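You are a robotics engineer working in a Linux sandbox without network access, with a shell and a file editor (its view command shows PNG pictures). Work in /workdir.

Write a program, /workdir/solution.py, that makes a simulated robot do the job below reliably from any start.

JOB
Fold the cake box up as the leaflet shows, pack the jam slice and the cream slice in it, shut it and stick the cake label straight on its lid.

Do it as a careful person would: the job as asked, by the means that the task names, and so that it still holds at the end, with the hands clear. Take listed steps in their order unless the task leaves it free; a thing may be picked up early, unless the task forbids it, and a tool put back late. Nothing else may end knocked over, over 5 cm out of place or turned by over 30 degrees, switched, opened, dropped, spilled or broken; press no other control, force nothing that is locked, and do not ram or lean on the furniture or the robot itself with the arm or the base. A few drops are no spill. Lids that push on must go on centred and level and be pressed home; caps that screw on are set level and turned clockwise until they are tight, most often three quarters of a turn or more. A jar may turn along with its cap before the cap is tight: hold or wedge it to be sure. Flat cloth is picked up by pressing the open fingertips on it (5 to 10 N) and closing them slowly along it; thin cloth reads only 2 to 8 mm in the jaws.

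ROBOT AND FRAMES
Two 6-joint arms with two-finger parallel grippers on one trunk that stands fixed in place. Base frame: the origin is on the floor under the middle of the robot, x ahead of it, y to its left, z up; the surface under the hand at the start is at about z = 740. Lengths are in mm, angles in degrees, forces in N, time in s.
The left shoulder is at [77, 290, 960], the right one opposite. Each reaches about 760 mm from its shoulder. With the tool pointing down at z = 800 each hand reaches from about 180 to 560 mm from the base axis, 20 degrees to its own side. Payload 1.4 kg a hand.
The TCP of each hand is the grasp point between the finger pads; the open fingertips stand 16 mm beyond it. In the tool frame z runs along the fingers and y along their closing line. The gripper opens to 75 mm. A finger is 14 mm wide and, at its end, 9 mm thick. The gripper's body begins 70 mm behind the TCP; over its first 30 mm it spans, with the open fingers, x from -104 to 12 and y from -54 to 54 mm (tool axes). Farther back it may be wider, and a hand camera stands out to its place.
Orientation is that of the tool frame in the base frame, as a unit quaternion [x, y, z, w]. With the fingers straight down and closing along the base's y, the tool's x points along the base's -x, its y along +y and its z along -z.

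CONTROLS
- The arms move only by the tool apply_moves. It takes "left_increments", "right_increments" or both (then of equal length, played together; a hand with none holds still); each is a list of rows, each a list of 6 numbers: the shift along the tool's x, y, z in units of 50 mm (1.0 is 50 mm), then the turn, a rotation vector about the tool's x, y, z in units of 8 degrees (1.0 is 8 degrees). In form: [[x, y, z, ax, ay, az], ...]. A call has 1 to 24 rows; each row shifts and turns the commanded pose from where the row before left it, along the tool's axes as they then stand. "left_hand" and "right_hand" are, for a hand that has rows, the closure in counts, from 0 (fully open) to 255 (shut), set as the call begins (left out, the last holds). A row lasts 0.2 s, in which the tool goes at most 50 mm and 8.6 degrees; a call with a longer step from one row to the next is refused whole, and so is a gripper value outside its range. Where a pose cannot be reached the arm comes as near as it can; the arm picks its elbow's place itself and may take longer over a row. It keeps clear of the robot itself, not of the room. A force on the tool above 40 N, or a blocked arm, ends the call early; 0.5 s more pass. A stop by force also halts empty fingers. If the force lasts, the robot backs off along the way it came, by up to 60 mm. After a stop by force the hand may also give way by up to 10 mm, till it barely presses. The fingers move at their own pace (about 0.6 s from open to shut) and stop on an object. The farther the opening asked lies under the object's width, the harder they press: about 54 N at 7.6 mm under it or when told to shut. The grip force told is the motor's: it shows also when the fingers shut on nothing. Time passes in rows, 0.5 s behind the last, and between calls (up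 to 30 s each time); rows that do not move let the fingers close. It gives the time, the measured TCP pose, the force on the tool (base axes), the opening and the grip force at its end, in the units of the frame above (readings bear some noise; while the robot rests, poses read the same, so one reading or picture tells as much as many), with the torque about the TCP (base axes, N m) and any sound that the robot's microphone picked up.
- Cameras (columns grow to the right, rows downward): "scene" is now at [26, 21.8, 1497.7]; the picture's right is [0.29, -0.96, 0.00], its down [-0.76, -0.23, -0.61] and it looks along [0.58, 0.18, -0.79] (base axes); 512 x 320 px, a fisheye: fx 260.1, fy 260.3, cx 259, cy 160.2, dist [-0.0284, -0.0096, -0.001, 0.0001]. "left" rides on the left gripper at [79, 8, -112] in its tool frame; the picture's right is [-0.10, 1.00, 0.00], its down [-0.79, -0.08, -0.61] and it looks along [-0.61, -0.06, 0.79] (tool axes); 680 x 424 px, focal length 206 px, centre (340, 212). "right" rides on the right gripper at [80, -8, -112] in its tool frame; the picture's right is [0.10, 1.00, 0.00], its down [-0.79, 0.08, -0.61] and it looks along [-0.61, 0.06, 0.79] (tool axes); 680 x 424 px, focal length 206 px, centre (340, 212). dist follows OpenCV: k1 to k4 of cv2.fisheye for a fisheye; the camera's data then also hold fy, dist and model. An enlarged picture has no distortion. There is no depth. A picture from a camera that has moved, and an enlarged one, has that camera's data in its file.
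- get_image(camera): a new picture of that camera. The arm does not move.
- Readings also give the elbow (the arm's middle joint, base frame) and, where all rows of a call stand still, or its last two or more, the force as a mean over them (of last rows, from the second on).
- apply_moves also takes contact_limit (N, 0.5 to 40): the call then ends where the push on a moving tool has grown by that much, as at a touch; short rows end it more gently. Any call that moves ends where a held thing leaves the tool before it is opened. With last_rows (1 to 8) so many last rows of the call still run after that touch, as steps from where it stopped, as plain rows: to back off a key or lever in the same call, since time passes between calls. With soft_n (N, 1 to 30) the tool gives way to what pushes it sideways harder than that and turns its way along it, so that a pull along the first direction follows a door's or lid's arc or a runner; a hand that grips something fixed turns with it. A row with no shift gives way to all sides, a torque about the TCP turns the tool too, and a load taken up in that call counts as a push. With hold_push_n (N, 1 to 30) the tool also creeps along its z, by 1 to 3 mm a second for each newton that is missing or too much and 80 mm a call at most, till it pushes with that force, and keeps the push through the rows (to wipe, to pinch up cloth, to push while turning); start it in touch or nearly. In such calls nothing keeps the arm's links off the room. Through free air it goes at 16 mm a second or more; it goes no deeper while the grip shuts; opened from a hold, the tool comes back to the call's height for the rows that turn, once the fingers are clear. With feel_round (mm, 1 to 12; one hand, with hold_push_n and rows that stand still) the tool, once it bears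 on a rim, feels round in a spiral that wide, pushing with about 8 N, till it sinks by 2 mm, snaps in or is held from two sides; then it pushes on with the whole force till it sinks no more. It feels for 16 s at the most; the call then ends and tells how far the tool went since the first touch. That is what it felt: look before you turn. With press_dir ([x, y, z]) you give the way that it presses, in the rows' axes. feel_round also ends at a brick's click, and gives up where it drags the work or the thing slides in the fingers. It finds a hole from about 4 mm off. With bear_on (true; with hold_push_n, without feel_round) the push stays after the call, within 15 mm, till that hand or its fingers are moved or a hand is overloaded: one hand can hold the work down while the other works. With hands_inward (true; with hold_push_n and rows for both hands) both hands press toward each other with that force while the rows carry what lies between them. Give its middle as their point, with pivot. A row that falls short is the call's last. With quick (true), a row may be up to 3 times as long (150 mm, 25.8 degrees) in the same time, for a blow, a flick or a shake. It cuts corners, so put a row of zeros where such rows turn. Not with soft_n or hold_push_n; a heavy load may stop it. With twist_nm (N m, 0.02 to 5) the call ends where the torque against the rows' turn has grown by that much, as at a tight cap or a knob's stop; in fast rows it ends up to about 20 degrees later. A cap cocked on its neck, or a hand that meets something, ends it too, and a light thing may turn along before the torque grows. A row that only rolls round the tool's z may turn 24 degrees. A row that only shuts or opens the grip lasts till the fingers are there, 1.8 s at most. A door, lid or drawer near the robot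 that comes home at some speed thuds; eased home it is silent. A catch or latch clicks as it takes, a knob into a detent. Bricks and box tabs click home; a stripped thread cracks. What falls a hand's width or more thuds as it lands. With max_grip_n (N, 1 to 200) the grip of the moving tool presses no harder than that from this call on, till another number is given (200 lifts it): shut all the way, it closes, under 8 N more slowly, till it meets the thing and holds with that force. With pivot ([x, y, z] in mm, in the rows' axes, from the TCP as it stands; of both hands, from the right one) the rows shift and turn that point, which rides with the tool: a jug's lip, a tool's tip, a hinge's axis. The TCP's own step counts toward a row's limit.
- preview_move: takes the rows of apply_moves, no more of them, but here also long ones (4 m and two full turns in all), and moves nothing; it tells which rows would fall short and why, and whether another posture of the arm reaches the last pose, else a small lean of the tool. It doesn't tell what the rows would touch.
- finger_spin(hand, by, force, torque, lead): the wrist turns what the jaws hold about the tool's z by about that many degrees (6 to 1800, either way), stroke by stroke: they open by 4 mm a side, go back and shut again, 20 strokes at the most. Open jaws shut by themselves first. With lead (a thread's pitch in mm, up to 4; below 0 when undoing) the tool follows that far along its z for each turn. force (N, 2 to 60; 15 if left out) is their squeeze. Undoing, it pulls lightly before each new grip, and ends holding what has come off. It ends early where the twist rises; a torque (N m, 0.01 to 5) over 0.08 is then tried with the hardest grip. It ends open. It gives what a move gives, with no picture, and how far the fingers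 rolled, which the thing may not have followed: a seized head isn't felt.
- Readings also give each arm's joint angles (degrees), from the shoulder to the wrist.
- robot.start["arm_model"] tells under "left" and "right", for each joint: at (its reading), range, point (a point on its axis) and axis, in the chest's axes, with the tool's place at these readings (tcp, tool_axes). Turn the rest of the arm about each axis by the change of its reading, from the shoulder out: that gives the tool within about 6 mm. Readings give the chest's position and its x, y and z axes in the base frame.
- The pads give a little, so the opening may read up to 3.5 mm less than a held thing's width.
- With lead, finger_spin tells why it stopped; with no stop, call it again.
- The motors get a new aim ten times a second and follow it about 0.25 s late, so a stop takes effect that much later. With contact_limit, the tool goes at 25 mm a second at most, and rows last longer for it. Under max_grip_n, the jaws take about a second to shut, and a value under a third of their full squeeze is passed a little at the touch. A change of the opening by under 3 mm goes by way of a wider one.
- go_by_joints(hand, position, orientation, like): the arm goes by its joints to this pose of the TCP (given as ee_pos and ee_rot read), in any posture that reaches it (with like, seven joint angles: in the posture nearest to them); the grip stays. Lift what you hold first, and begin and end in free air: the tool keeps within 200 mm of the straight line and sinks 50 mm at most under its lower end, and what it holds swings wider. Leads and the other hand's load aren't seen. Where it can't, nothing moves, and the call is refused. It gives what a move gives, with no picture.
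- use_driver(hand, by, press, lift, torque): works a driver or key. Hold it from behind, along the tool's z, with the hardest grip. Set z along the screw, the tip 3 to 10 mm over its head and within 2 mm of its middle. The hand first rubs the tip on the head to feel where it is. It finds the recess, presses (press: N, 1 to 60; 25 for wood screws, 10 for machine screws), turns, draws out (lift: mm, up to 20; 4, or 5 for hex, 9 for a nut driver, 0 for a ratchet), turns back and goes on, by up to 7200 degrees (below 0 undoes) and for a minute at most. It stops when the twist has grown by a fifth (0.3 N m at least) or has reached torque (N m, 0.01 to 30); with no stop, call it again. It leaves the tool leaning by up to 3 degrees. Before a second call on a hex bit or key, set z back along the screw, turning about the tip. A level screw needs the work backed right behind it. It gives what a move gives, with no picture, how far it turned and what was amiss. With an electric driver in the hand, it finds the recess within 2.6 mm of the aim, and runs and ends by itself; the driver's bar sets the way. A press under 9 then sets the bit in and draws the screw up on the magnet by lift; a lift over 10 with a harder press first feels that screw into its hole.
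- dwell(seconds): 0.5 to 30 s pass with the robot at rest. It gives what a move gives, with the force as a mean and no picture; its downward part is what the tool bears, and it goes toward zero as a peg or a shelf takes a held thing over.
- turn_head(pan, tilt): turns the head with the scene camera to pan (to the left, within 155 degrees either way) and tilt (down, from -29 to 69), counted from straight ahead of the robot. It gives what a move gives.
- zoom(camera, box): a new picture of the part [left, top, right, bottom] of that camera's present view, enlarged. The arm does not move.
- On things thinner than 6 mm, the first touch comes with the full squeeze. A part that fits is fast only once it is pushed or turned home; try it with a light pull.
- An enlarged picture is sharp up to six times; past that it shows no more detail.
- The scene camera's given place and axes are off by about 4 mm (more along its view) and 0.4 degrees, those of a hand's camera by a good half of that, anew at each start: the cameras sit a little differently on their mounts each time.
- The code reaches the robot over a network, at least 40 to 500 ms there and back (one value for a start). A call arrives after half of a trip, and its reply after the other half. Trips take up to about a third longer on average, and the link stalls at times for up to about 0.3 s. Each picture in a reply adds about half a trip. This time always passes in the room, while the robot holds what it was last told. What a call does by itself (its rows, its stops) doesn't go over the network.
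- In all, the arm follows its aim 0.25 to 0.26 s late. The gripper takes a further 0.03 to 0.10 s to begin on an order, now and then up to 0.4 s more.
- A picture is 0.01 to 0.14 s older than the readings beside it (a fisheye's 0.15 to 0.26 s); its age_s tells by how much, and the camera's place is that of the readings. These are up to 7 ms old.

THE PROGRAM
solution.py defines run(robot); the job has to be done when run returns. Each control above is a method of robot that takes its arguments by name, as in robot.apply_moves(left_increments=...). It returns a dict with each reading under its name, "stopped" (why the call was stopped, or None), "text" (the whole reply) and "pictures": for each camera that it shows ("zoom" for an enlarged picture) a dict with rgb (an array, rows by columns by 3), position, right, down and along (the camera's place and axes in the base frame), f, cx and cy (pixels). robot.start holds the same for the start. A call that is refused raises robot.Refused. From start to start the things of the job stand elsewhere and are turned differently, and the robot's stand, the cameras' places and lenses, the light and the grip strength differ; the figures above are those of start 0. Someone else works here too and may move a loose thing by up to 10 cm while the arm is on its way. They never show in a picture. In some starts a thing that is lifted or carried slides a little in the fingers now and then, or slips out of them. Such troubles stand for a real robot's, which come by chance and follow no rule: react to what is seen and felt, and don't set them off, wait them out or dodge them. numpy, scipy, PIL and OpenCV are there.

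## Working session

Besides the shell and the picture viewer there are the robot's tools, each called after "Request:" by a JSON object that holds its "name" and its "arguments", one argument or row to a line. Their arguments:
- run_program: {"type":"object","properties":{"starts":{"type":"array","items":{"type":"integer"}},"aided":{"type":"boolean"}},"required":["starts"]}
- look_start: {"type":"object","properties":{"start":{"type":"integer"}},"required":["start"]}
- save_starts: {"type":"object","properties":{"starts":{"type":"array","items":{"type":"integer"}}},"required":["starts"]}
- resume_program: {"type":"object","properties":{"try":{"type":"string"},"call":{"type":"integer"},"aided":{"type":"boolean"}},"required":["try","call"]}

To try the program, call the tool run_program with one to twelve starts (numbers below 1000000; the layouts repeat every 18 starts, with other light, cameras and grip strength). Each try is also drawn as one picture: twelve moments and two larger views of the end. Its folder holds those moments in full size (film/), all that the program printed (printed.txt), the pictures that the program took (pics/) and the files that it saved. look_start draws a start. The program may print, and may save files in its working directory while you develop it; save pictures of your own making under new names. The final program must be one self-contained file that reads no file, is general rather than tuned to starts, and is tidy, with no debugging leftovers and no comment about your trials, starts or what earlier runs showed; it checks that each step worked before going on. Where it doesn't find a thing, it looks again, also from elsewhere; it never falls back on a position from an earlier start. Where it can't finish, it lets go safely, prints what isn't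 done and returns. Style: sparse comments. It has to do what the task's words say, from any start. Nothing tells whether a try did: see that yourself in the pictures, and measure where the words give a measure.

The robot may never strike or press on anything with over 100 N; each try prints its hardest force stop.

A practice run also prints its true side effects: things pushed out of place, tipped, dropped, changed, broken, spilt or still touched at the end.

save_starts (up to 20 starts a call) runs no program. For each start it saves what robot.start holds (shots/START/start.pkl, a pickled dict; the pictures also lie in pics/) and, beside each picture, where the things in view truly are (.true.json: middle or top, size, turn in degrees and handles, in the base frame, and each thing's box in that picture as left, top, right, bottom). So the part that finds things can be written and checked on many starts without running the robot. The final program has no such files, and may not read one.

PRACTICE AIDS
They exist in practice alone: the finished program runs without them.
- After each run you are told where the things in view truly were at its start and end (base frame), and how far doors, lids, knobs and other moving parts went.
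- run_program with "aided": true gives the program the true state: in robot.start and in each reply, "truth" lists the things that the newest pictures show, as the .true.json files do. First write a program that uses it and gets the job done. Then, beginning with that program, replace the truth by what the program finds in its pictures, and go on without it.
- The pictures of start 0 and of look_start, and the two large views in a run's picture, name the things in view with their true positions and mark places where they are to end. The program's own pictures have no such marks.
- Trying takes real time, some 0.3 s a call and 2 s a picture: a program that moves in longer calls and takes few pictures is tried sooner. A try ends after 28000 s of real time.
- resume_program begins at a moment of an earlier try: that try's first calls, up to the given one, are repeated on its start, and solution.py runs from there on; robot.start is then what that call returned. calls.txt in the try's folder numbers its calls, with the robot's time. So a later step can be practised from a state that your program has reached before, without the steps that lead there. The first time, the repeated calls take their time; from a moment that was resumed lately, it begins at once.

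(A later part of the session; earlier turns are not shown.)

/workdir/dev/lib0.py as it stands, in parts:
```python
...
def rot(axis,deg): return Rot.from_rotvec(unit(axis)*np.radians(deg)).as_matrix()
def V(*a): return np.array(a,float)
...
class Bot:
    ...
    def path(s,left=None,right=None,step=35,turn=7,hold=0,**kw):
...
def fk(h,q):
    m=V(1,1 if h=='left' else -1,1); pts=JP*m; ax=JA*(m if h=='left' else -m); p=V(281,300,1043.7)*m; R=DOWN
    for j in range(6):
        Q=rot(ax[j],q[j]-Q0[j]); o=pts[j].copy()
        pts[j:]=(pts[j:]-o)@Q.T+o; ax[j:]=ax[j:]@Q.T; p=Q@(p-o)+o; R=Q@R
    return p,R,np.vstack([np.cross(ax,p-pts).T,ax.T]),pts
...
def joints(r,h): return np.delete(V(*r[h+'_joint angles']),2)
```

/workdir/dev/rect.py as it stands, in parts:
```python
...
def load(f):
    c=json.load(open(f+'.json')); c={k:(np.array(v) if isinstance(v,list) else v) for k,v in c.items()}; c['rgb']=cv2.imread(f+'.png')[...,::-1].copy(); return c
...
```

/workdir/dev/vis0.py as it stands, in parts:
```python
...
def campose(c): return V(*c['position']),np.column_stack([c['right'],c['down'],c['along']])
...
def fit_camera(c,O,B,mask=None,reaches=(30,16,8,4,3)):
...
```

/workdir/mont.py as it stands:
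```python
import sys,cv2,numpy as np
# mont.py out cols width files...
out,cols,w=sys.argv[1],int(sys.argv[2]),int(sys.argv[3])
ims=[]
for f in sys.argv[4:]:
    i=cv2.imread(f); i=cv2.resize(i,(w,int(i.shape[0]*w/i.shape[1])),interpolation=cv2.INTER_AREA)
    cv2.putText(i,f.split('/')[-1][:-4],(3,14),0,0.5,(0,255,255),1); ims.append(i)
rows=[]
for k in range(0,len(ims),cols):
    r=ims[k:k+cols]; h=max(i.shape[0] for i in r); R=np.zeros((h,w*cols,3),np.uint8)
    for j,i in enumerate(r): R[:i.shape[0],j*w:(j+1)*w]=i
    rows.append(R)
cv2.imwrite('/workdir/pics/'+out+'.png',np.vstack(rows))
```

```bash
cd /workdir; ls; ls dev runs; cat mk.sh res.sh v.sh
```

```text
__pycache__
dev
mk.sh
mont.py
pics
res.sh
runs
shots
solution.py
start0
v.sh
dev:
e1.py
e2.py
e3.py
e4.py
e5.py
e6.py
e7.py
geo.py
kin.py
lay.py
lib0.py
rect.py
vis0.py

runs:
002_start1
003_start4
004_start8
005_start3
006_start3
007_start2
008_start2
009_start2
010_start8
011_start8
012_start8
013_start3
014_start3
#!/bin/bash
cd /workdir; cat "$@" > solution.py; python3 -m py_compile solution.py
#!/bin/bash
# res.sh rundir call files... : build solution.py for a resume
cd /workdir; R=$1; N=$2; shift; shift
cat "$@" > solution.py
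python3 - <<P
import pickle,glob
f=glob.glob('runs/$R*/**/state.pkl',recursive=True)[0]
log=pickle.load(open(f,'rb')); log={$N:log[$N]}
open('solution.py','a').write('\nRESUME=($N,%r)\n'%pickle.dumps(log).hex())
P
python3 -m py_compile solution.py
#!/bin/bash
# v.sh n cols width [head lines]: montage of last n pictures of the last run
cd /workdir; R=$(ls -d runs/*|tail -1); head -${4:-0} $R/printed.txt; python3 mont.py m $2 $3 $(ls $R/pics/*.png | tail -$1); date +%T
```

```bash
cd /workdir; cat dev/lib0.py; cat dev/vis0.py; cat dev/rect.py
```

```text
import numpy as np, cv2, time, pickle
from scipy.spatial.transform import Rotation as Rot
np.set_printoptions(precision=1, suppress=True, linewidth=200)
RESUME=None
def unit(v):
    v=np.asarray(v,float); return v/np.linalg.norm(v)
def rot(axis,deg): return Rot.from_rotvec(unit(axis)*np.radians(deg)).as_matrix()
def V(*a): return np.array(a,float)
X,Y,Z=np.eye(3)
DOWN=np.diag([-1.,1,-1])
def frame(z,x):
    z=unit(z); x=unit(np.asarray(x,float)-z*np.dot(x,z)); return np.column_stack([x,np.cross(z,x),z])
STD=('clock','left_','right_','chest','head pan','left joints','right joints')
class Bot:
    def __init__(s,robot):
        s.r=robot; s.last=robot.start; s.n=0; s.log={}; s.mem={}; s.hist=[]
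        s.cmd={h:s.pose(h) for h in('left','right')}
        if RESUME:
            s.n,s.log=RESUME[0],pickle.loads(bytes.fromhex(RESUME[1])); s.cmd,s.mem=pickle.loads(s.log[s.n])
    def call(s,name,**kw):
        r=getattr(s.r,name)(**kw); s.n+=1
        if 'left_ee_pos' in r: s.last=r
        s.reply=r
        ex=[l for l in r['text'].split('\n') if not l.startswith(STD) and l!='taken' and 'times; it has' not in l]
        if 'commanded pose is now the measured' in r['text'] or 'out of reach' in r['text']:
            for h in s.cmd:
                if h+'_increments' in kw: s.cmd[h]=s.pose(h)
        ex=[l[:260] for l in ex if not l.startswith('stops so far')]
        if ex: print(f'  [{s.n}]',ex)
        s.hist.append((s.n,name,kw,dict(s.cmd),{k:v for k,v in r.items() if k not in('pictures',)},{k:{a:b for a,b in v.items() if a!='rgb'} for k,v in r.get('pictures',{}).items()}))
        pickle.dump(s.hist,open('hist.pkl','wb'))
        s.save(); return r
    def save(s):
        s.log[s.n]=pickle.dumps((s.cmd,s.mem)); pickle.dump(s.log,open('state.pkl','wb'))
    def pose(s,h):
        return np.array(s.last[h+'_ee_pos']),Rot.from_quat(s.last[h+'_ee_rot']).as_matrix()
    def path(s,left=None,right=None,step=35,turn=7,hold=0,**kw):
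        T={h:t for h,t in(('left',left),('right',right)) if t is not None}
        rows={h:[] for h in T}; poses={h:[] for h in T}; cur=dict(s.cmd)
        for k in range(max(len(t) for t in T.values())):
            n=1; tg={h:t[min(k,len(t)-1)] for h,t in T.items()}
            for h,(p,R) in tg.items():
                p0,R0=cur[h]
                n=max(n,int(np.ceil(np.linalg.norm(p-p0)/step)),int(np.ceil(np.degrees(Rot.from_matrix(R0.T@R).magnitude())/turn)))
            for h,(p,R) in tg.items():
                p0,R0=cur[h]; p=np.array(p,float); w=Rot.from_matrix(R0.T@R).as_rotvec()/n
                for i in range(n):
                    Ri=R0@Rot.from_rotvec(w*i).as_matrix()
                    rows[h].append([float(x) for x in(*(Ri.T@(p-p0)/n/50),*(np.degrees(w)/8))])
                    poses[h].append((p0+(p-p0)*(i+1)/n,R0@Rot.from_rotvec(w*(i+1)).as_matrix()))
                cur[h]=(p,R)
        for h in T: rows[h]+=[[0.]*6]*hold; poses[h]+=[cur[h]]*hold
        N=len(rows[h])
        for i in range(0,N,24):
            for h in T: s.cmd[h]=poses[h][min(i+24,N)-1]
            s.call('apply_moves',**{h+'_increments':r[i:i+24] for h,r in rows.items()},**kw)
            if s.last['stopped'] or 'out of reach' in s.last['text']: break
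        return s.last
    def move(s,left=None,right=None,**kw):
        return s.path(None if left is None else [left],None if right is None else [right],**kw)
    def show(s,tag='',hands=('left','right')):
        for h in hands:
            p,R=s.pose(h); pc,Rc=s.cmd[h]
            print(f'[{s.n}]',tag,h[0],p,'err',p-pc,np.degrees(Rot.from_matrix(R@Rc.T).as_rotvec()),'F',V(*s.last[h+'_force']),'q',np.round(s.last[h+'_joint angles'])[[0,1,3,4,5,6]].astype(int),'gap',s.last[h+'_finger_gap'])
    def pic(s,cam): return s.call('get_image',camera=cam)['pictures'][cam]
    def zoom(s,cam,c,P,half):
        u,v=proj(c,P); H,W=c['rgb'].shape[:2]
        u=np.clip(u,half,W-half); v=np.clip(v,half,H-half)
        return s.call('zoom',camera=cam,box=[int(u-half),int(v-half),int(u+half),int(v+half)])['pictures']['zoom']
    def truth(s):
        r=s.reply if hasattr(s,'reply') else s.last
        return {t['name'].replace('cake box ',''):t for t in r.get('truth',[])}
    def angles(s,tag=''):
        T=s.truth(); b=T.get('cake box',{})
        print(f'[{s.n}]',tag,b.get('centre'),b.get('yaw'),b.get('tilt'),{''.join(w[0] for w in n.split()):int(t['now']) for n,t in sorted(T.items()) if 'now' in t})
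def proj(c,P):
    d=np.asarray(P,float)-c['position']; x,y,z=d@c['right'],d@c['down'],d@c['along']
    if c.get('model')=='fisheye':
        r=np.hypot(x,y)+1e-9; t=np.arctan2(r,z); k=c['dist']; td=t*(1+k[0]*t**2+k[1]*t**4+k[2]*t**6+k[3]*t**8)
        return np.stack([c['cx']+c['f']*td*x/r,c['cy']+c['fy']*td*y/r],-1)
    return np.stack([c['cx']+c['f']*x/z,c['cy']+c['f']*y/z],-1)
def tip(p,R,off=(0,0,16)): return (np.asarray(p,float)-R@V(*off),R)

JP=V([60,300,919],[80,300,960],[80,300,1224],[325,300,1284],[364.5,300,1210],[325,300,1174.7])
JA=V([0,0,-1],[0,1,0],[0,1,0],[0,1,0],[1,0,0],[0,0,1])
Q0=V(0,0,90,90,90,0); QLO=V(-148,-88,2,-88,2,-118); QHI=V(173,118,175,88,178,118)
def fk(h,q):
    m=V(1,1 if h=='left' else -1,1); pts=JP*m; ax=JA*(m if h=='left' else -m); p=V(281,300,1043.7)*m; R=DOWN
    for j in range(6):
        Q=rot(ax[j],q[j]-Q0[j]); o=pts[j].copy()
        pts[j:]=(pts[j:]-o)@Q.T+o; ax[j:]=ax[j:]@Q.T; p=Q@(p-o)+o; R=Q@R
    return p,R,np.vstack([np.cross(ax,p-pts).T,ax.T]),pts
def ik(h,p,R,q=None):
    q=V(10,35,90,50,90,10) if q is None else np.array(q,float)
    for _ in range(60):
        p0,R0,J,_=fk(h,q); e=np.r_[p-p0,200*Rot.from_matrix(R@R0.T).as_rotvec()]; J[3:]*=200
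        if np.abs(e).max()<.01: break
        d=np.degrees(np.linalg.solve(J.T@J+25*np.eye(6),J.T@e)); q=np.clip(q+d*min(1,20/np.abs(d).max()),QLO,QHI)
    return q,np.linalg.norm(e)
def joints(r,h): return np.delete(V(*r[h+'_joint angles']),2)

TABLE=740.0
def outline():
    arc=[(51.3+22*np.cos(a),212.1+22*np.sin(a)) for a in np.radians(np.arange(0,91,15))]
    notch=[(10.5*np.sin(a),-98+10.5*np.cos(a)) for a in np.radians(np.arange(0,91,22.5))]
    ear=[(83.5,97),(100,95.5),(125.2,81),(125.2,53),(121,48.6)]
    side=[(125,46.9),(138,46.9),(138,44.2),(193.3,41.2),(193.3,9),(195.2,8.5)]
    half=notch+[(83.5,-98)]+[(u,-v) for u,v in ear+side]+(ear+side)[::-1]+[(83.5,98),(77.5,98),(77.5,100.5),(84,101.6),(90.7,104.1),(100.7,111.6),(110.7,123.1),(121.4,138.3),(121.4,167.8),(77.5,182.6),(77.5,187.5),(73.3,187.5)]+arc
    return np.array(half+[(-u,v) for u,v in half[::-1][:-1]])
def samples(poly,step=5):
    P=[];N=[]
    for a,b in zip(poly,np.roll(poly,-1,0)):
        L=np.linalg.norm(b-a)
        if L<5: continue
        d=(b-a)/L; n=max(1,int(L/step))
        for t in (np.arange(n)+.5)/n: P.append(a+(b-a)*t); N.append((d[1],-d[0]))
    P,N=np.array(P),np.array(N)
    return np.c_[P,np.full(len(P),1.5)],np.c_[N,np.zeros(len(N))]
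OUT_P,OUT_N=samples(outline())
def campose(c): return V(*c['position']),np.column_stack([c['right'],c['down'],c['along']])
def withpose(c,p,R): return dict(c,position=p,right=R[:,0],down=R[:,1],along=R[:,2])
def sample(img,uv):
    uv=(uv-.5).astype(np.float32)
    return cv2.remap(img,uv[...,0],uv[...,1],cv2.INTER_LINEAR,borderMode=cv2.BORDER_REPLICATE)
def pink_edges(c,P,N,reach,mask=None):
    """offset (px) of the card's edge along each projected normal"""
    img=c['rgb'].astype(np.float32); H,W=img.shape[:2]
    uv=proj(c,P); t=proj(c,P+np.cross(Z,N))-uv; n=np.c_[t[:,1],-t[:,0]]; n/=np.linalg.norm(n,axis=1)[:,None]
    n*=np.sign(((proj(c,P+N)-uv)*n).sum(1))[:,None]
    s=np.arange(-reach-4,reach+4.01,.5); G=uv[:,None]+n[:,None]*s[None,:,None]
    rgb=sample(img,G); D=rgb[...,0]-rgb[...,1]; S=rgb.sum(-1)+30; C=D/S
    g=(D[:,:-4]-D[:,4:])[:,6:-6]; ci,co=C[:,:-16],C[:,16:]
    g=g/S[:,:-16]*((ci>.06)&(ci<.2)&(co<.045))
    k=g.argmax(1); i=np.arange(len(k)); kk=np.clip(k,1,g.shape[1]-2)
    a,b,d=g[i,kk-1],g[i,kk],g[i,kk+1]
    off=s[8:-8][k]+np.clip(.25*(a-d)/np.minimum(a-2*b+d,-1e-6),-.5,.5)
    E=uv+n*off[:,None]
    ok=(g[i,k]>.02)&(E>5).all(1)&(E<(W-5,H-5)).all(1)&((P-c['position'])@c['along']>20)
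    if mask is not None: ok&=sample(mask,E[None])[0]<.5
    return E,n,ok
def fit_camera(c,O,B,mask=None,reaches=(30,16,8,4,3)):
    p,R=campose(c); P=O+OUT_P@B.T; N=OUT_N@B.T
    for reach in reaches:
        E,n,ok=pink_edges(withpose(c,p,R),P,N,reach,mask)
        for it in range(6):
            f=lambda x:((proj(withpose(c,p+x[:3],Rot.from_rotvec(x[3:]/200).as_matrix()@R),P[ok])-E[ok])*n[ok]).sum(1)
            r=f(np.zeros(6)); J=np.array([(f(e*.01)-r)/.01 for e in np.eye(6)]).T
            w=1/(1+(r/(reach/6 if it>1 else reach/2))**2)
            x=-np.linalg.solve(J.T@(J*w[:,None])+.01*np.eye(6),J.T@(w*r))
            p=p+x[:3]; R=Rot.from_rotvec(x[3:]/200).as_matrix()@R
    good=np.abs(r)<1
    return p,R,good.sum(),ok.sum(),np.sqrt(np.mean(r[good]**2)),(E[ok],r,ok)
import sys; sys.path.insert(0,'dev')
from lib0 import *
import json
def load(f):
    c=json.load(open(f+'.json')); c={k:(np.array(v) if isinstance(v,list) else v) for k,v in c.items()}; c['rgb']=cv2.imread(f+'.png')[...,::-1].copy(); return c
if __name__=='__main__':
    S=4; us=np.arange(-10,210,1/S); vs=np.arange(250,-110,-1/S); U,V=np.meshgrid(us,vs)
    a=np.radians(-92.2); P=np.array([346,-60,741.5])+U[...,None]*[np.cos(a),np.sin(a),0]+V[...,None]*[-np.sin(a),np.cos(a),0]
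    out=np.zeros(U.shape+(3,),np.uint8)
    for n in(8,11,10):
        c=load(f'runs/004_start8/pics/{n:03d}_zoom'); uv=proj(c,P).astype(np.float32)
        im=cv2.remap(c['rgb'],uv[...,0]-.5,uv[...,1]-.5,cv2.INTER_CUBIC); ok=(uv>2).all(-1)&(uv<509).all(-1); out[ok]=im[ok]
    out=out[...,::-1].copy()
    for u in range(0,210,20):
        for v in range(-100,250,20): cv2.drawMarker(out,((u+10)*S,(250-v)*S),(255,0,0),cv2.MARKER_CROSS,7)
        cv2.putText(out,str(u),((u+10)*S-10,12),0,.45,(0,255,255))
    for v in range(-100,250,20): cv2.putText(out,str(v),(0,(250-v)*S+4),0,.45,(0,255,255))
    cv2.imwrite('pics/rect.png',out)
```

```bash
cd /workdir; cat dev/e7.py; ls runs/014_start3 runs/014_start3/pics | head -120; cat runs/014_start3/printed.txt | head -70
```

```text
def run(robot):
    b=Bot(robot); rng=np.random.default_rng(1)
    b.call('turn_head',pan=0,tilt=62)
    park={'left':(V(250,330,960),DOWN),'right':(V(250,-330,960),DOWN)}
    b.move(**park); c=b.pic('scene'); T=b.truth(); O=V(*T['cake box']['centre']); b.zoom('scene',c,O+V(50,0,0),80)
    for h,s in(('right',-1),('left',1)):
        for k in range(14):
            yaw=-s*[0,0,0,30,60,90,90,90,45,0,-30,-50,0,0][k]
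            R=rot(X,-s*rng.uniform(-10,30))@rot(Y,rng.uniform(-15,10))@rot(Z,yaw)@DOWN
            p=V(O[0]+rng.uniform(-50,90),O[1]+s*rng.uniform(-70,70),rng.uniform(790,850))
            if k==13: p,R=first
            if k==0: first=p,R
            b.move(**{h:(p,R)},hold=1); b.pic(h)
        b.move(**{h:(p+V(0,0,100),R)}); b.move(**{h:park[h]})
runs/014_start3:
calls.txt
film
film.png
hist.pkl
pics
printed.txt
solution.py
state.pkl

runs/014_start3/pics:
000_left.json
000_left.png
000_right.json
000_right.png
000_scene.json
000_scene.png
003_scene.json
003_scene.png
004_zoom.json
004_zoom.png
006_right.json
006_right.png
008_right.json
008_right.png
011_right.json
011_right.png
013_right.json
013_right.png
015_right.json
015_right.png
018_right.json
018_right.png
020_right.json
020_right.png
022_right.json
022_right.png
025_right.json
025_right.png
027_right.json
027_right.png
029_right.json
029_right.png
032_right.json
032_right.png
034_right.json
034_right.png
036_right.json
036_right.png
042_left.json
042_left.png
044_left.json
044_left.png
046_left.json
046_left.png
048_left.json
048_left.png
051_left.json
051_left.png
053_left.json
053_left.png
055_left.json
055_left.png
057_left.json
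057_left.png
060_left.json
060_left.png
062_left.json
062_left.png
064_left.json
064_left.png
067_left.json
067_left.png
069_left.json
069_left.png
071_left.json
071_left.png
  [35] ['left hand out of reach, approached as far as the arm can: row 12 (row 12: joint 4 at its end (1 is at the shoulder); short by 4.0 mm and 0.0 degrees)']
  [37] ['left hand out of reach, approached as far as the arm can: row 1 (row 1: joint 4 at its end (1 is at the shoulder); short by 19.0 mm and 4.0 degrees)']
  [41] ["left hand out of reach, approached as far as the arm can: row 2 (row 2: the arm can't take that pose from this posture; short by 12.0 mm and 6.0 degrees)"]
  [55] ['left hand out of reach, approached as far as the arm can: row 4 (row 4: joint 4 at its end (1 is at the shoulder); short by 10.0 mm and 6.0 degrees)']
  [59] ["left hand out of reach, approached as far as the arm can: row 6 (row 6: the arm can't take that pose from this posture; short by 3.0 mm and 1.0 degrees)"]
  [61] ["left hand out of reach, approached as far as the arm can: row 1 (row 1: the arm can't take that pose from this posture; short by 9.0 mm and 5.0 degrees)"]
  [63] ["left hand out of reach, approached as far as the arm can: row 1 (row 1: the arm can't take that pose from this posture; short by 32.0 mm and 5.0 degrees)"]
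```

View /workdir/start0/pics/000_scene.png

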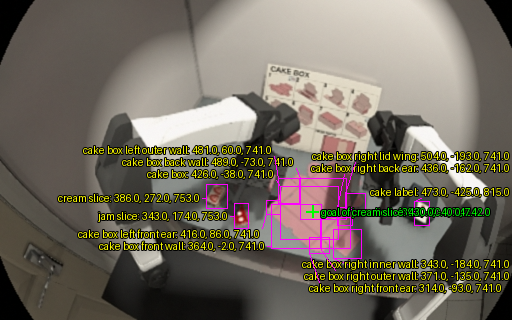

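```bash
cd /workdir; python3 mont.py m 3 600 runs/014_start3/pics/{006_right,011_right,015_right,020_right,029_right,042_left,048_left,053_left,067_left}.png; cat mont.py
```

```text
import sys,cv2,numpy as np
# mont.py out cols width files...
out,cols,w=sys.argv[1],int(sys.argv[2]),int(sys.argv[3])
ims=[]
for f in sys.argv[4:]:
    i=cv2.imread(f); i=cv2.resize(i,(w,int(i.shape[0]*w/i.shape[1])),interpolation=cv2.INTER_AREA)
    cv2.putText(i,f.split('/')[-1][:-4],(3,14),0,0.5,(0,255,255),1); ims.append(i)
rows=[]
for k in range(0,len(ims),cols):
    r=ims[k:k+cols]; h=max(i.shape[0] for i in r); R=np.zeros((h,w*cols,3),np.uint8)
    for j,i in enumerate(r): R[:i.shape[0],j*w:(j+1)*w]=i
    rows.append(R)
cv2.imwrite('/workdir/pics/'+out+'.png',np.vstack(rows))
```

View /workdir/pics/m.png

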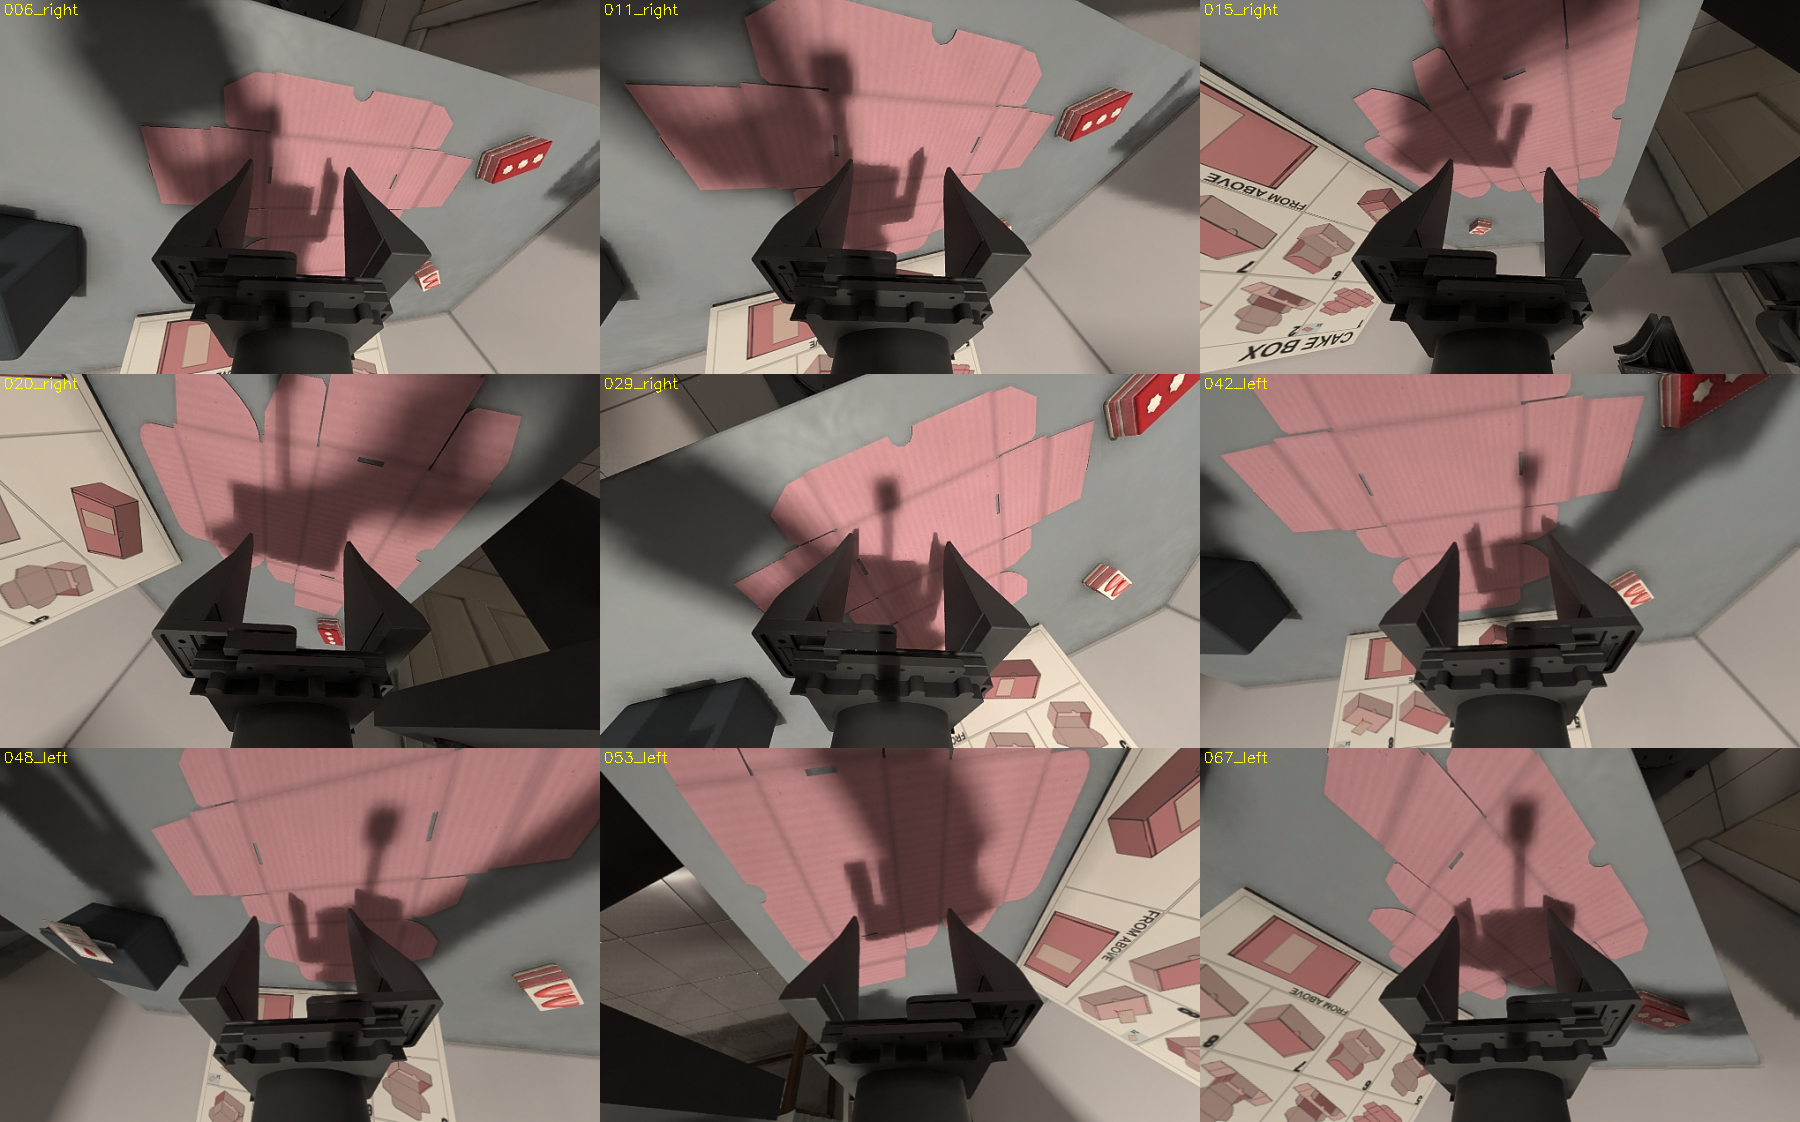

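```bash
cd /workdir; cat > dev/cal1.py <<'E'
import sys; sys.path.insert(0,'dev')
exec(open('dev/lib0.py').read()); exec(open('dev/vis0.py').read())
from rect import load
import glob,json
run=sys.argv[1]
hist=pickle.load(open(run+'/hist.pkl','rb'))
T=[t for t in hist[2][4]['truth'] if t['name']=='cake box'][0]; print(T)
O=V(*T['centre'][:2],740); B=rot(Z,T['yaw'])
files=sorted(glob.glob(run+'/pics/*.png'))[3:]
pics=[h for h in hist if h[5]]
out=[]; ims=[]
for f,hh in zip(files,pics):
    cam=list(hh[5])[0]
    if cam not in('left','right'): continue
    c=load(f[:-4]); 
    mask=np.zeros(c['rgb'].shape[:2],np.float32)
    dark=(c['rgb'].astype(int).sum(-1)<170).astype(np.uint8); dark[:170]=0; dark[:,:165]=0; dark[:,515:]=0
    mask=cv2.dilate(dark,np.ones((7,7),np.uint8)).astype(np.float32)
    p,R,g,n,rms,(E,r,ok)=fit_camera(c,O,B,mask)
    p0,R0=campose(c); rd=hh[4]; tp=V(*rd[cam+'_ee_pos']); tR=Rot.from_quat(rd[cam+'_ee_rot']).as_matrix()
    dR=R@R0.T; tp2=p+dR@(tp-p0)
    print(f[-13:],g,n,'%.2f'%rms,'dcam',p-p0,'dR',np.degrees(Rot.from_matrix(dR).as_rotvec()),'dtcp',tp2-tp,'q',joints(rd,cam))
    out.append((cam,joints(rd,cam),tp,tR,p0,R0,p,R,g,V(*rd[cam+'_force']),hh[3][cam]))
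    im=c['rgb'][...,::-1].copy()
    for e,rr in zip(E,r): cv2.circle(im,(int(e[0]),int(e[1])),1,(0,255,0) if abs(rr)<1 else (0,0,255),-1)
    cv2.imwrite('/tmp/f%02d.png'%len(out),im)
pickle.dump(out,open('/tmp/cal.pkl','wb'))
E
time python3 dev/cal1.py runs/014_start3
```

```text
{'name': 'cake box', 'centre': [407.0, -41.0, 741.0], 'size': [171.0, 92.0, 2.0], 'yaw': -89.0, 'tilt': 0, 'foot_top_z': [740.0, 742.0]}Traceback (most recent call last):
  File "/workdir/dev/cal1.py", line 20, in <module>
    p0,R0=campose(c); rd=hh[4]; tp=V(*rd[cam+'_ee_pos']); tR=Rot.from_quat(rd[cam+'_ee_rot']).as_matrix()
                                      ~~^^^^^^^^^^^^^^^
KeyError: 'right_ee_pos'

real	0m0.660s
user	0m0.617s
sys	0m0.191s
```

```bash
cd /workdir; python3 - <<'E'
import re
s=open('dev/cal1.py').read()
s=s.replace("rd=hh[4];","rd=[x for x in hist if x[0]<=hh[0] and 'left_ee_pos' in x[4]][-1][4];")
open('dev/cal1.py','w').write(s)
E
time python3 dev/cal1.py runs/014_start3; python3 -c "
import pickle;h=pickle.load(open('/workdir/runs/014_start3/hist.pkl','rb'));print(h[5][4]['text'],h[5][5])"
```

```text
{'name': 'cake box', 'centre': [407.0, -41.0, 741.0], 'size': [171.0, 92.0, 2.0], 'yaw': -89.0, 'tilt': 0, 'foot_top_z': [740.0, 742.0]}
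006_right.png 129 130 0.20 dcam [-2.  -6.  -4.7] dR [ 0.4 -2.3  4.4] dtcp [ 0.2 -0.5 -1.9] q [23.6 42.7 88.3 53.  77.3 22.5]
008_right.png 135 135 0.26 dcam [-0.8 -5.9 -4.7] dR [ 0.2 -1.9  4.4] dtcp [ 1.  -0.2 -2.4] q [29.5 54.9 67.9 58.2 80.9 29.1]
011_right.png 154 154 0.24 dcam [-1.8 -4.7 -5.4] dR [-0.5 -2.5  4.3] dtcp [-1.1  0.5 -2.3] q [23.2 39.3 94.8 36.8 72.6 24.8]
013_right.png 114 114 0.26 dcam [ 4.6 -4.8 -2.2] dR [-1.1 -1.5  4.4] dtcp [ 1.9  0.2 -1.2] q [40.  46.4 78.5 40.6 91.1 11. ]
015_right.png 172 174 0.22 dcam [7.6 1.  0.7] dR [-1.2 -2.2  4.3] dtcp [2.4 3.  0.3] q [ 25.5  29.9  97.9  36.   76.  -30.7]
018_right.png 123 123 0.18 dcam [8.7 5.5 0.9] dR [-0.6 -2.2  4.5] dtcp [ 2.9  4.  -0.7] q [ 41.7  38.2  82.2  45.3  76.9 -46.2]
020_right.png 160 161 0.24 dcam [7.6 6.6 3. ] dR [-1.4 -1.4  4.5] dtcp [2.  5.3 0.9] q [ 33.8  35.6  94.1  34.9  87.6 -54.7]
022_right.png 109 109 0.14 dcam [8.3 3.1 4.1] dR [-1.7 -2.6  3.8] dtcp [3.3 2.3 1.3] q [ 35.   35.  106.4  11.9  77.8 -48.7]
025_right.png 122 125 0.26 dcam [ 7.7 -1.7 -3.8] dR [ 0.3 -2.   4.7] dtcp [ 3.5  1.6 -2.1] q [ 33.3  63.4  39.6  73.6  73.8 -12.5]
027_right.png 121 121 0.25 dcam [ 0.8 -7.3 -4.9] dR [-0.1 -1.6  4.8] dtcp [ 0.9 -0.4 -2.6] q [32.7 64.2 38.1 69.7 82.3 32.8]
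029_right.png 125 126 0.21 dcam [-7.7 -5.5 -5.3] dR [ 0.2 -2.5  4.5] dtcp [-2.9 -0.  -2.4] q [21.6 41.  95.9 41.8 72.6 51. ]
032_right.png 91 94 0.29 dcam [-6.8 -2.8 -1.3] dR [ 0.3 -0.8  4.3] dtcp [-0.3  1.3 -0.9] q [22.3 65.6 40.7 81.8 93.3 72.8]
034_right.png 150 151 0.23 dcam [ 0.2 -8.3 -2.1] dR [-1.1 -0.9  4.5] dtcp [ 0.5 -1.8 -0.7] q [30.1 41.2 80.4 45.6 96.7 29.8]
036_right.png 133 134 0.20 dcam [-2.5 -5.2 -4.7] dR [ 0.3 -2.2  4.6] dtcp [-0.7  0.5 -2. ] q [23.7 43.7 87.1 52.8 76.9 22.4]
/042_left.png 131 133 0.28 dcam [-3.9  3.1 -2.1] dR [1.1 1.4 0.4] dtcp [-6.5  5.8 -4.1] q [35.7 73.6 18.4 86.7 94.  35.6]
/044_left.png 132 132 0.30 dcam [-4.2  1.1 -0.8] dR [0.6 0.5 0.2] dtcp [-5.2  2.4 -1.6] q [35.7 74.  17.2 86.8 93.9 35.6]
/046_left.png 119 120 0.22 dcam [-1.3  4.9 -1.4] dR [0.8 0.9 0.2] dtcp [-2.8  6.6 -3.3] q [38.2 67.8 33.1 64.  83.4 40.6]
/048_left.png 120 121 0.24 dcam [-2.9  3.8 -0.9] dR [1.  1.  0.3] dtcp [-4.5  6.1 -3. ] q [39.4 74.4 19.8 75.3 83.9 35.7]
/051_left.png 105 105 0.19 dcam [-1.8  7.  -1.2] dR [1.5 0.9 0.4] dtcp [-2.4  9.5 -4.7] q [49.1 61.6 52.7 46.6 86.6 -9. ]
/053_left.png 119 120 0.15 dcam [-2.1  3.7  0.1] dR [1.6 1.  0.3] dtcp [-3.4  6.7 -2.7] q [ 47.8  61.6  46.7  59.3  94.4 -42.5]
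/055_left.png 146 148 0.23 dcam [-0.8  5.1  0.6] dR [1.8 1.2 0.4] dtcp [-2.   7.9 -2.7] q [ 38.4  59.5  47.3  59.9  80.6 -50.1]
/057_left.png 150 151 0.30 dcam [0.6 4.8 1.8] dR [1.6 1.1 0.4] dtcp [-1.   7.8 -0.4] q [ 43.8  45.6  82.3  49.6  88.4 -46.6]
/060_left.png 164 165 0.23 dcam [-1.7  2.7  1.7] dR [1.4 0.9 0.4] dtcp [-2.8  5.5 -0.8] q [46.  46.3 73.3 51.2 99.2 -0.3]
/062_left.png 157 157 0.24 dcam [-3.4 -0.3 -0.5] dR [ 1.2  0.6 -0. ] dtcp [-4.4  1.8 -1.3] q [41.2 62.5 46.  70.3 97.7 40.2]
/064_left.png 124 125 0.31 dcam [-4.7  1.2 -1.2] dR [1.  0.4 0.1] dtcp [-5.5  3.3 -1.7] q [37.2 78.5 16.  84.6 86.8 51.4]
/067_left.png 140 141 0.24 dcam [ 0.8  0.9 -3.3] dR [1.1 0.3 0.3] dtcp [-0.1  3.4 -2.8] q [45.1 45.9 81.2 41.6 94.6 95.5]
/069_left.png 117 117 0.26 dcam [-4.3 -0.6 -3.9] dR [1.7 1.6 0.3] dtcp [-7.3  3.  -6.1] q [34.4 73.2 21.6 78.6 88.6 48.6]
/071_left.png 121 121 0.26 dcam [-3.  -1.1 -0.2] dR [1.1 0.8 0.3] dtcp [-4.5  1.5 -1.3] q [34.4 73.3 21.9 79.  88.6 48.2]
taken {'right': {'position': array([ 313.8, -134.9,  927.1]), 'right': array([-0.095 ,  0.9772,  0.1899]), 'down': array([ 0.8691, -0.0115,  0.4946]), 'along': array([ 0.4855,  0.212 , -0.8481]), 'f': 206.3, 'cx': 340.0, 'cy': 212.0, 'age_s': 0.105}}
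real	0m2.196s
user	0m2.108s
sys	0m0.268s
```

```bash
cd /workdir; cat > dev/cal2.py <<'E'
exec(open('dev/lib0.py').read())
from scipy.optimize import least_squares
np.set_printoptions(precision=2)
D=pickle.load(open('/tmp/cal.pkl','rb'))
def grav(h,q):
    p,R,J,pts=fk(h,q); ms=[1.2,1.0,.5,.4,.9]
    cs=[(pts[1]+pts[2])/2,(pts[2]+pts[3])/2,(pts[3]+pts[4])/2,pts[5],p-R@V(0,0,95)]
    ax=J[3:].T; t=np.zeros(6)
    for k,(m,c) in enumerate(zip(ms,cs)):
        for j in range(k+2): t[j]+=ax[j]@np.cross((c-pts[j])/1000,V(0,0,-9.81*m))
    return t
for h in('right','left'):
    S=[d for d in D if d[0]==h]
    for mode in('off','off+cam','off+cam+g'):
        def res(x,pr=False):
            out=[]
            for _,q,tp,tR,p0,R0,p,R,g,F,cmd in S:
                a,A,_,_=fk(h,q); b,Bm,_,_=fk(h,q+x[:6]+(x[12:18]*grav(h,q) if 'g' in mode.split('+') else 0))
                cp=A.T@(p0-a); cR=A.T@R0
                if 'cam' in mode: cp=cp+x[6:9]; cR=Rot.from_rotvec(np.radians(x[9:12])).as_matrix()@cR
                pp=b+Bm@cp; RR=Bm@cR; dR=R@RR.T; e=p+dR@(b-pp)-b
                out.append(np.r_[e,2*np.degrees(Rot.from_matrix(dR).as_rotvec())])
            if pr: return np.array(out)
            return np.r_[np.ravel(out),x[:6]/4*.5,x[6:9]/2*.5,x[9:12]/.3*.5,x[12:]/.5*.5]
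        x=least_squares(res,np.zeros(18)).x; r=res(x,1)
        print(h,mode,x,'\n   rms',np.sqrt((r**2).mean(0)))
    print(r)
E
python3 dev/cal2.py
```

```text
right off [ 0.6  -0.26  0.63 -1.18  0.66 -4.12  0.    0.    0.    0.    0.    0.    0.    0.    0.    0.    0.    0.  ] 
   rms [0.78 1.11 0.51 0.61 0.62 0.39]
right off+cam [ 0.66 -0.48  0.78 -1.14  0.86 -4.06 -0.55 -0.58  0.94 -0.26  0.09  0.02  0.    0.    0.    0.    0.    0.  ] 
   rms [0.74 1.07 0.63 0.42 0.55 0.38]
right off+cam+g [ 0.65 -1.44  0.76 -1.07  0.74 -4.05 -0.49 -0.86  2.79 -0.14  0.25  0.03  0.    0.05  0.02  0.56  0.24 -0.01] 
   rms [0.83 0.92 0.56 0.37 0.36 0.38]
[[-0.35  0.24  0.89 -0.09 -0.76 -0.58]
 [ 0.58 -0.14 -0.01 -0.22 -0.49 -0.58]
 [-1.04  0.68  0.18 -0.41 -0.22 -0.25]
 [ 0.46 -0.16 -0.95 -0.49 -0.02  0.09]
 [-0.42  1.35  0.68 -0.4   0.11  0.12]
 [ 0.74  0.31 -0.66 -0.6   0.29  0.31]
 [-0.98  1.89 -0.23 -0.46  0.6   0.42]
 [ 1.06 -0.91 -0.38 -0.67 -0.25 -0.08]
 [ 0.76 -0.96  0.34  0.06  0.07  0.23]
 [ 0.71 -1.22 -0.54  0.42  0.17  0.49]
 [-0.83  0.19  0.25  0.02 -0.32  0.04]
 [ 1.32  0.5   0.48 -0.13 -0.06 -0.77]
 [ 0.15 -0.98 -0.42  0.    0.19  0.12]
 [-1.28  1.15  0.81 -0.18 -0.51 -0.17]]
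left off [-0.04  0.63 -0.64  1.76  0.43  0.26  0.    0.    0.    0.    0.    0.    0.    0.    0.    0.    0.    0.  ] 
   rms [1.46 2.32 1.26 0.76 0.75 0.25]
left off+cam [-0.12  1.38 -1.16  1.4   0.69  0.12  2.64 -0.14 -4.43  0.41  0.05 -0.01  0.    0.    0.    0.    0.    0.  ] 
   rms [1.07 1.43 1.18 0.52 0.55 0.23]
left off+cam+g [-0.12  1.06  0.15  1.45  0.68  0.12  2.74 -0.17 -4.34  0.41  0.05 -0.01  0.    0.03 -0.25  0.29  0.06  0.14] 
   rms [1.07 1.41 1.16 0.53 0.55 0.23]
[[-1.33  1.87 -1.75  0.11  0.79  0.27]
 [ 0.13 -1.66  0.93 -1.06 -0.94 -0.09]
 [ 1.78  1.77  0.42 -0.7   0.01 -0.26]
 [ 0.39  0.73  0.49 -0.26  0.1  -0.04]
 [ 0.8   1.67 -0.76  0.11 -0.11  0.12]
 [-1.13 -1.34 -0.25 -0.06 -0.13 -0.21]
 [ 0.31 -0.62  0.5   0.47 -0.1   0.2 ]
 [ 0.41  0.65 -0.13 -0.09 -0.07  0.35]
 [ 0.63  0.39  0.22  0.06 -0.19  0.15]
 [-0.28 -1.51  0.61  0.09 -0.45 -0.52]
 [-0.83 -0.79  1.05 -0.36 -0.8  -0.25]
 [ 1.34  1.87 -0.23 -0.53 -0.2   0.04]
 [-2.38 -0.78 -2.97  1.28  1.32  0.06]
 [ 0.43 -2.29  1.75  0.12 -0.23  0.07]]
```

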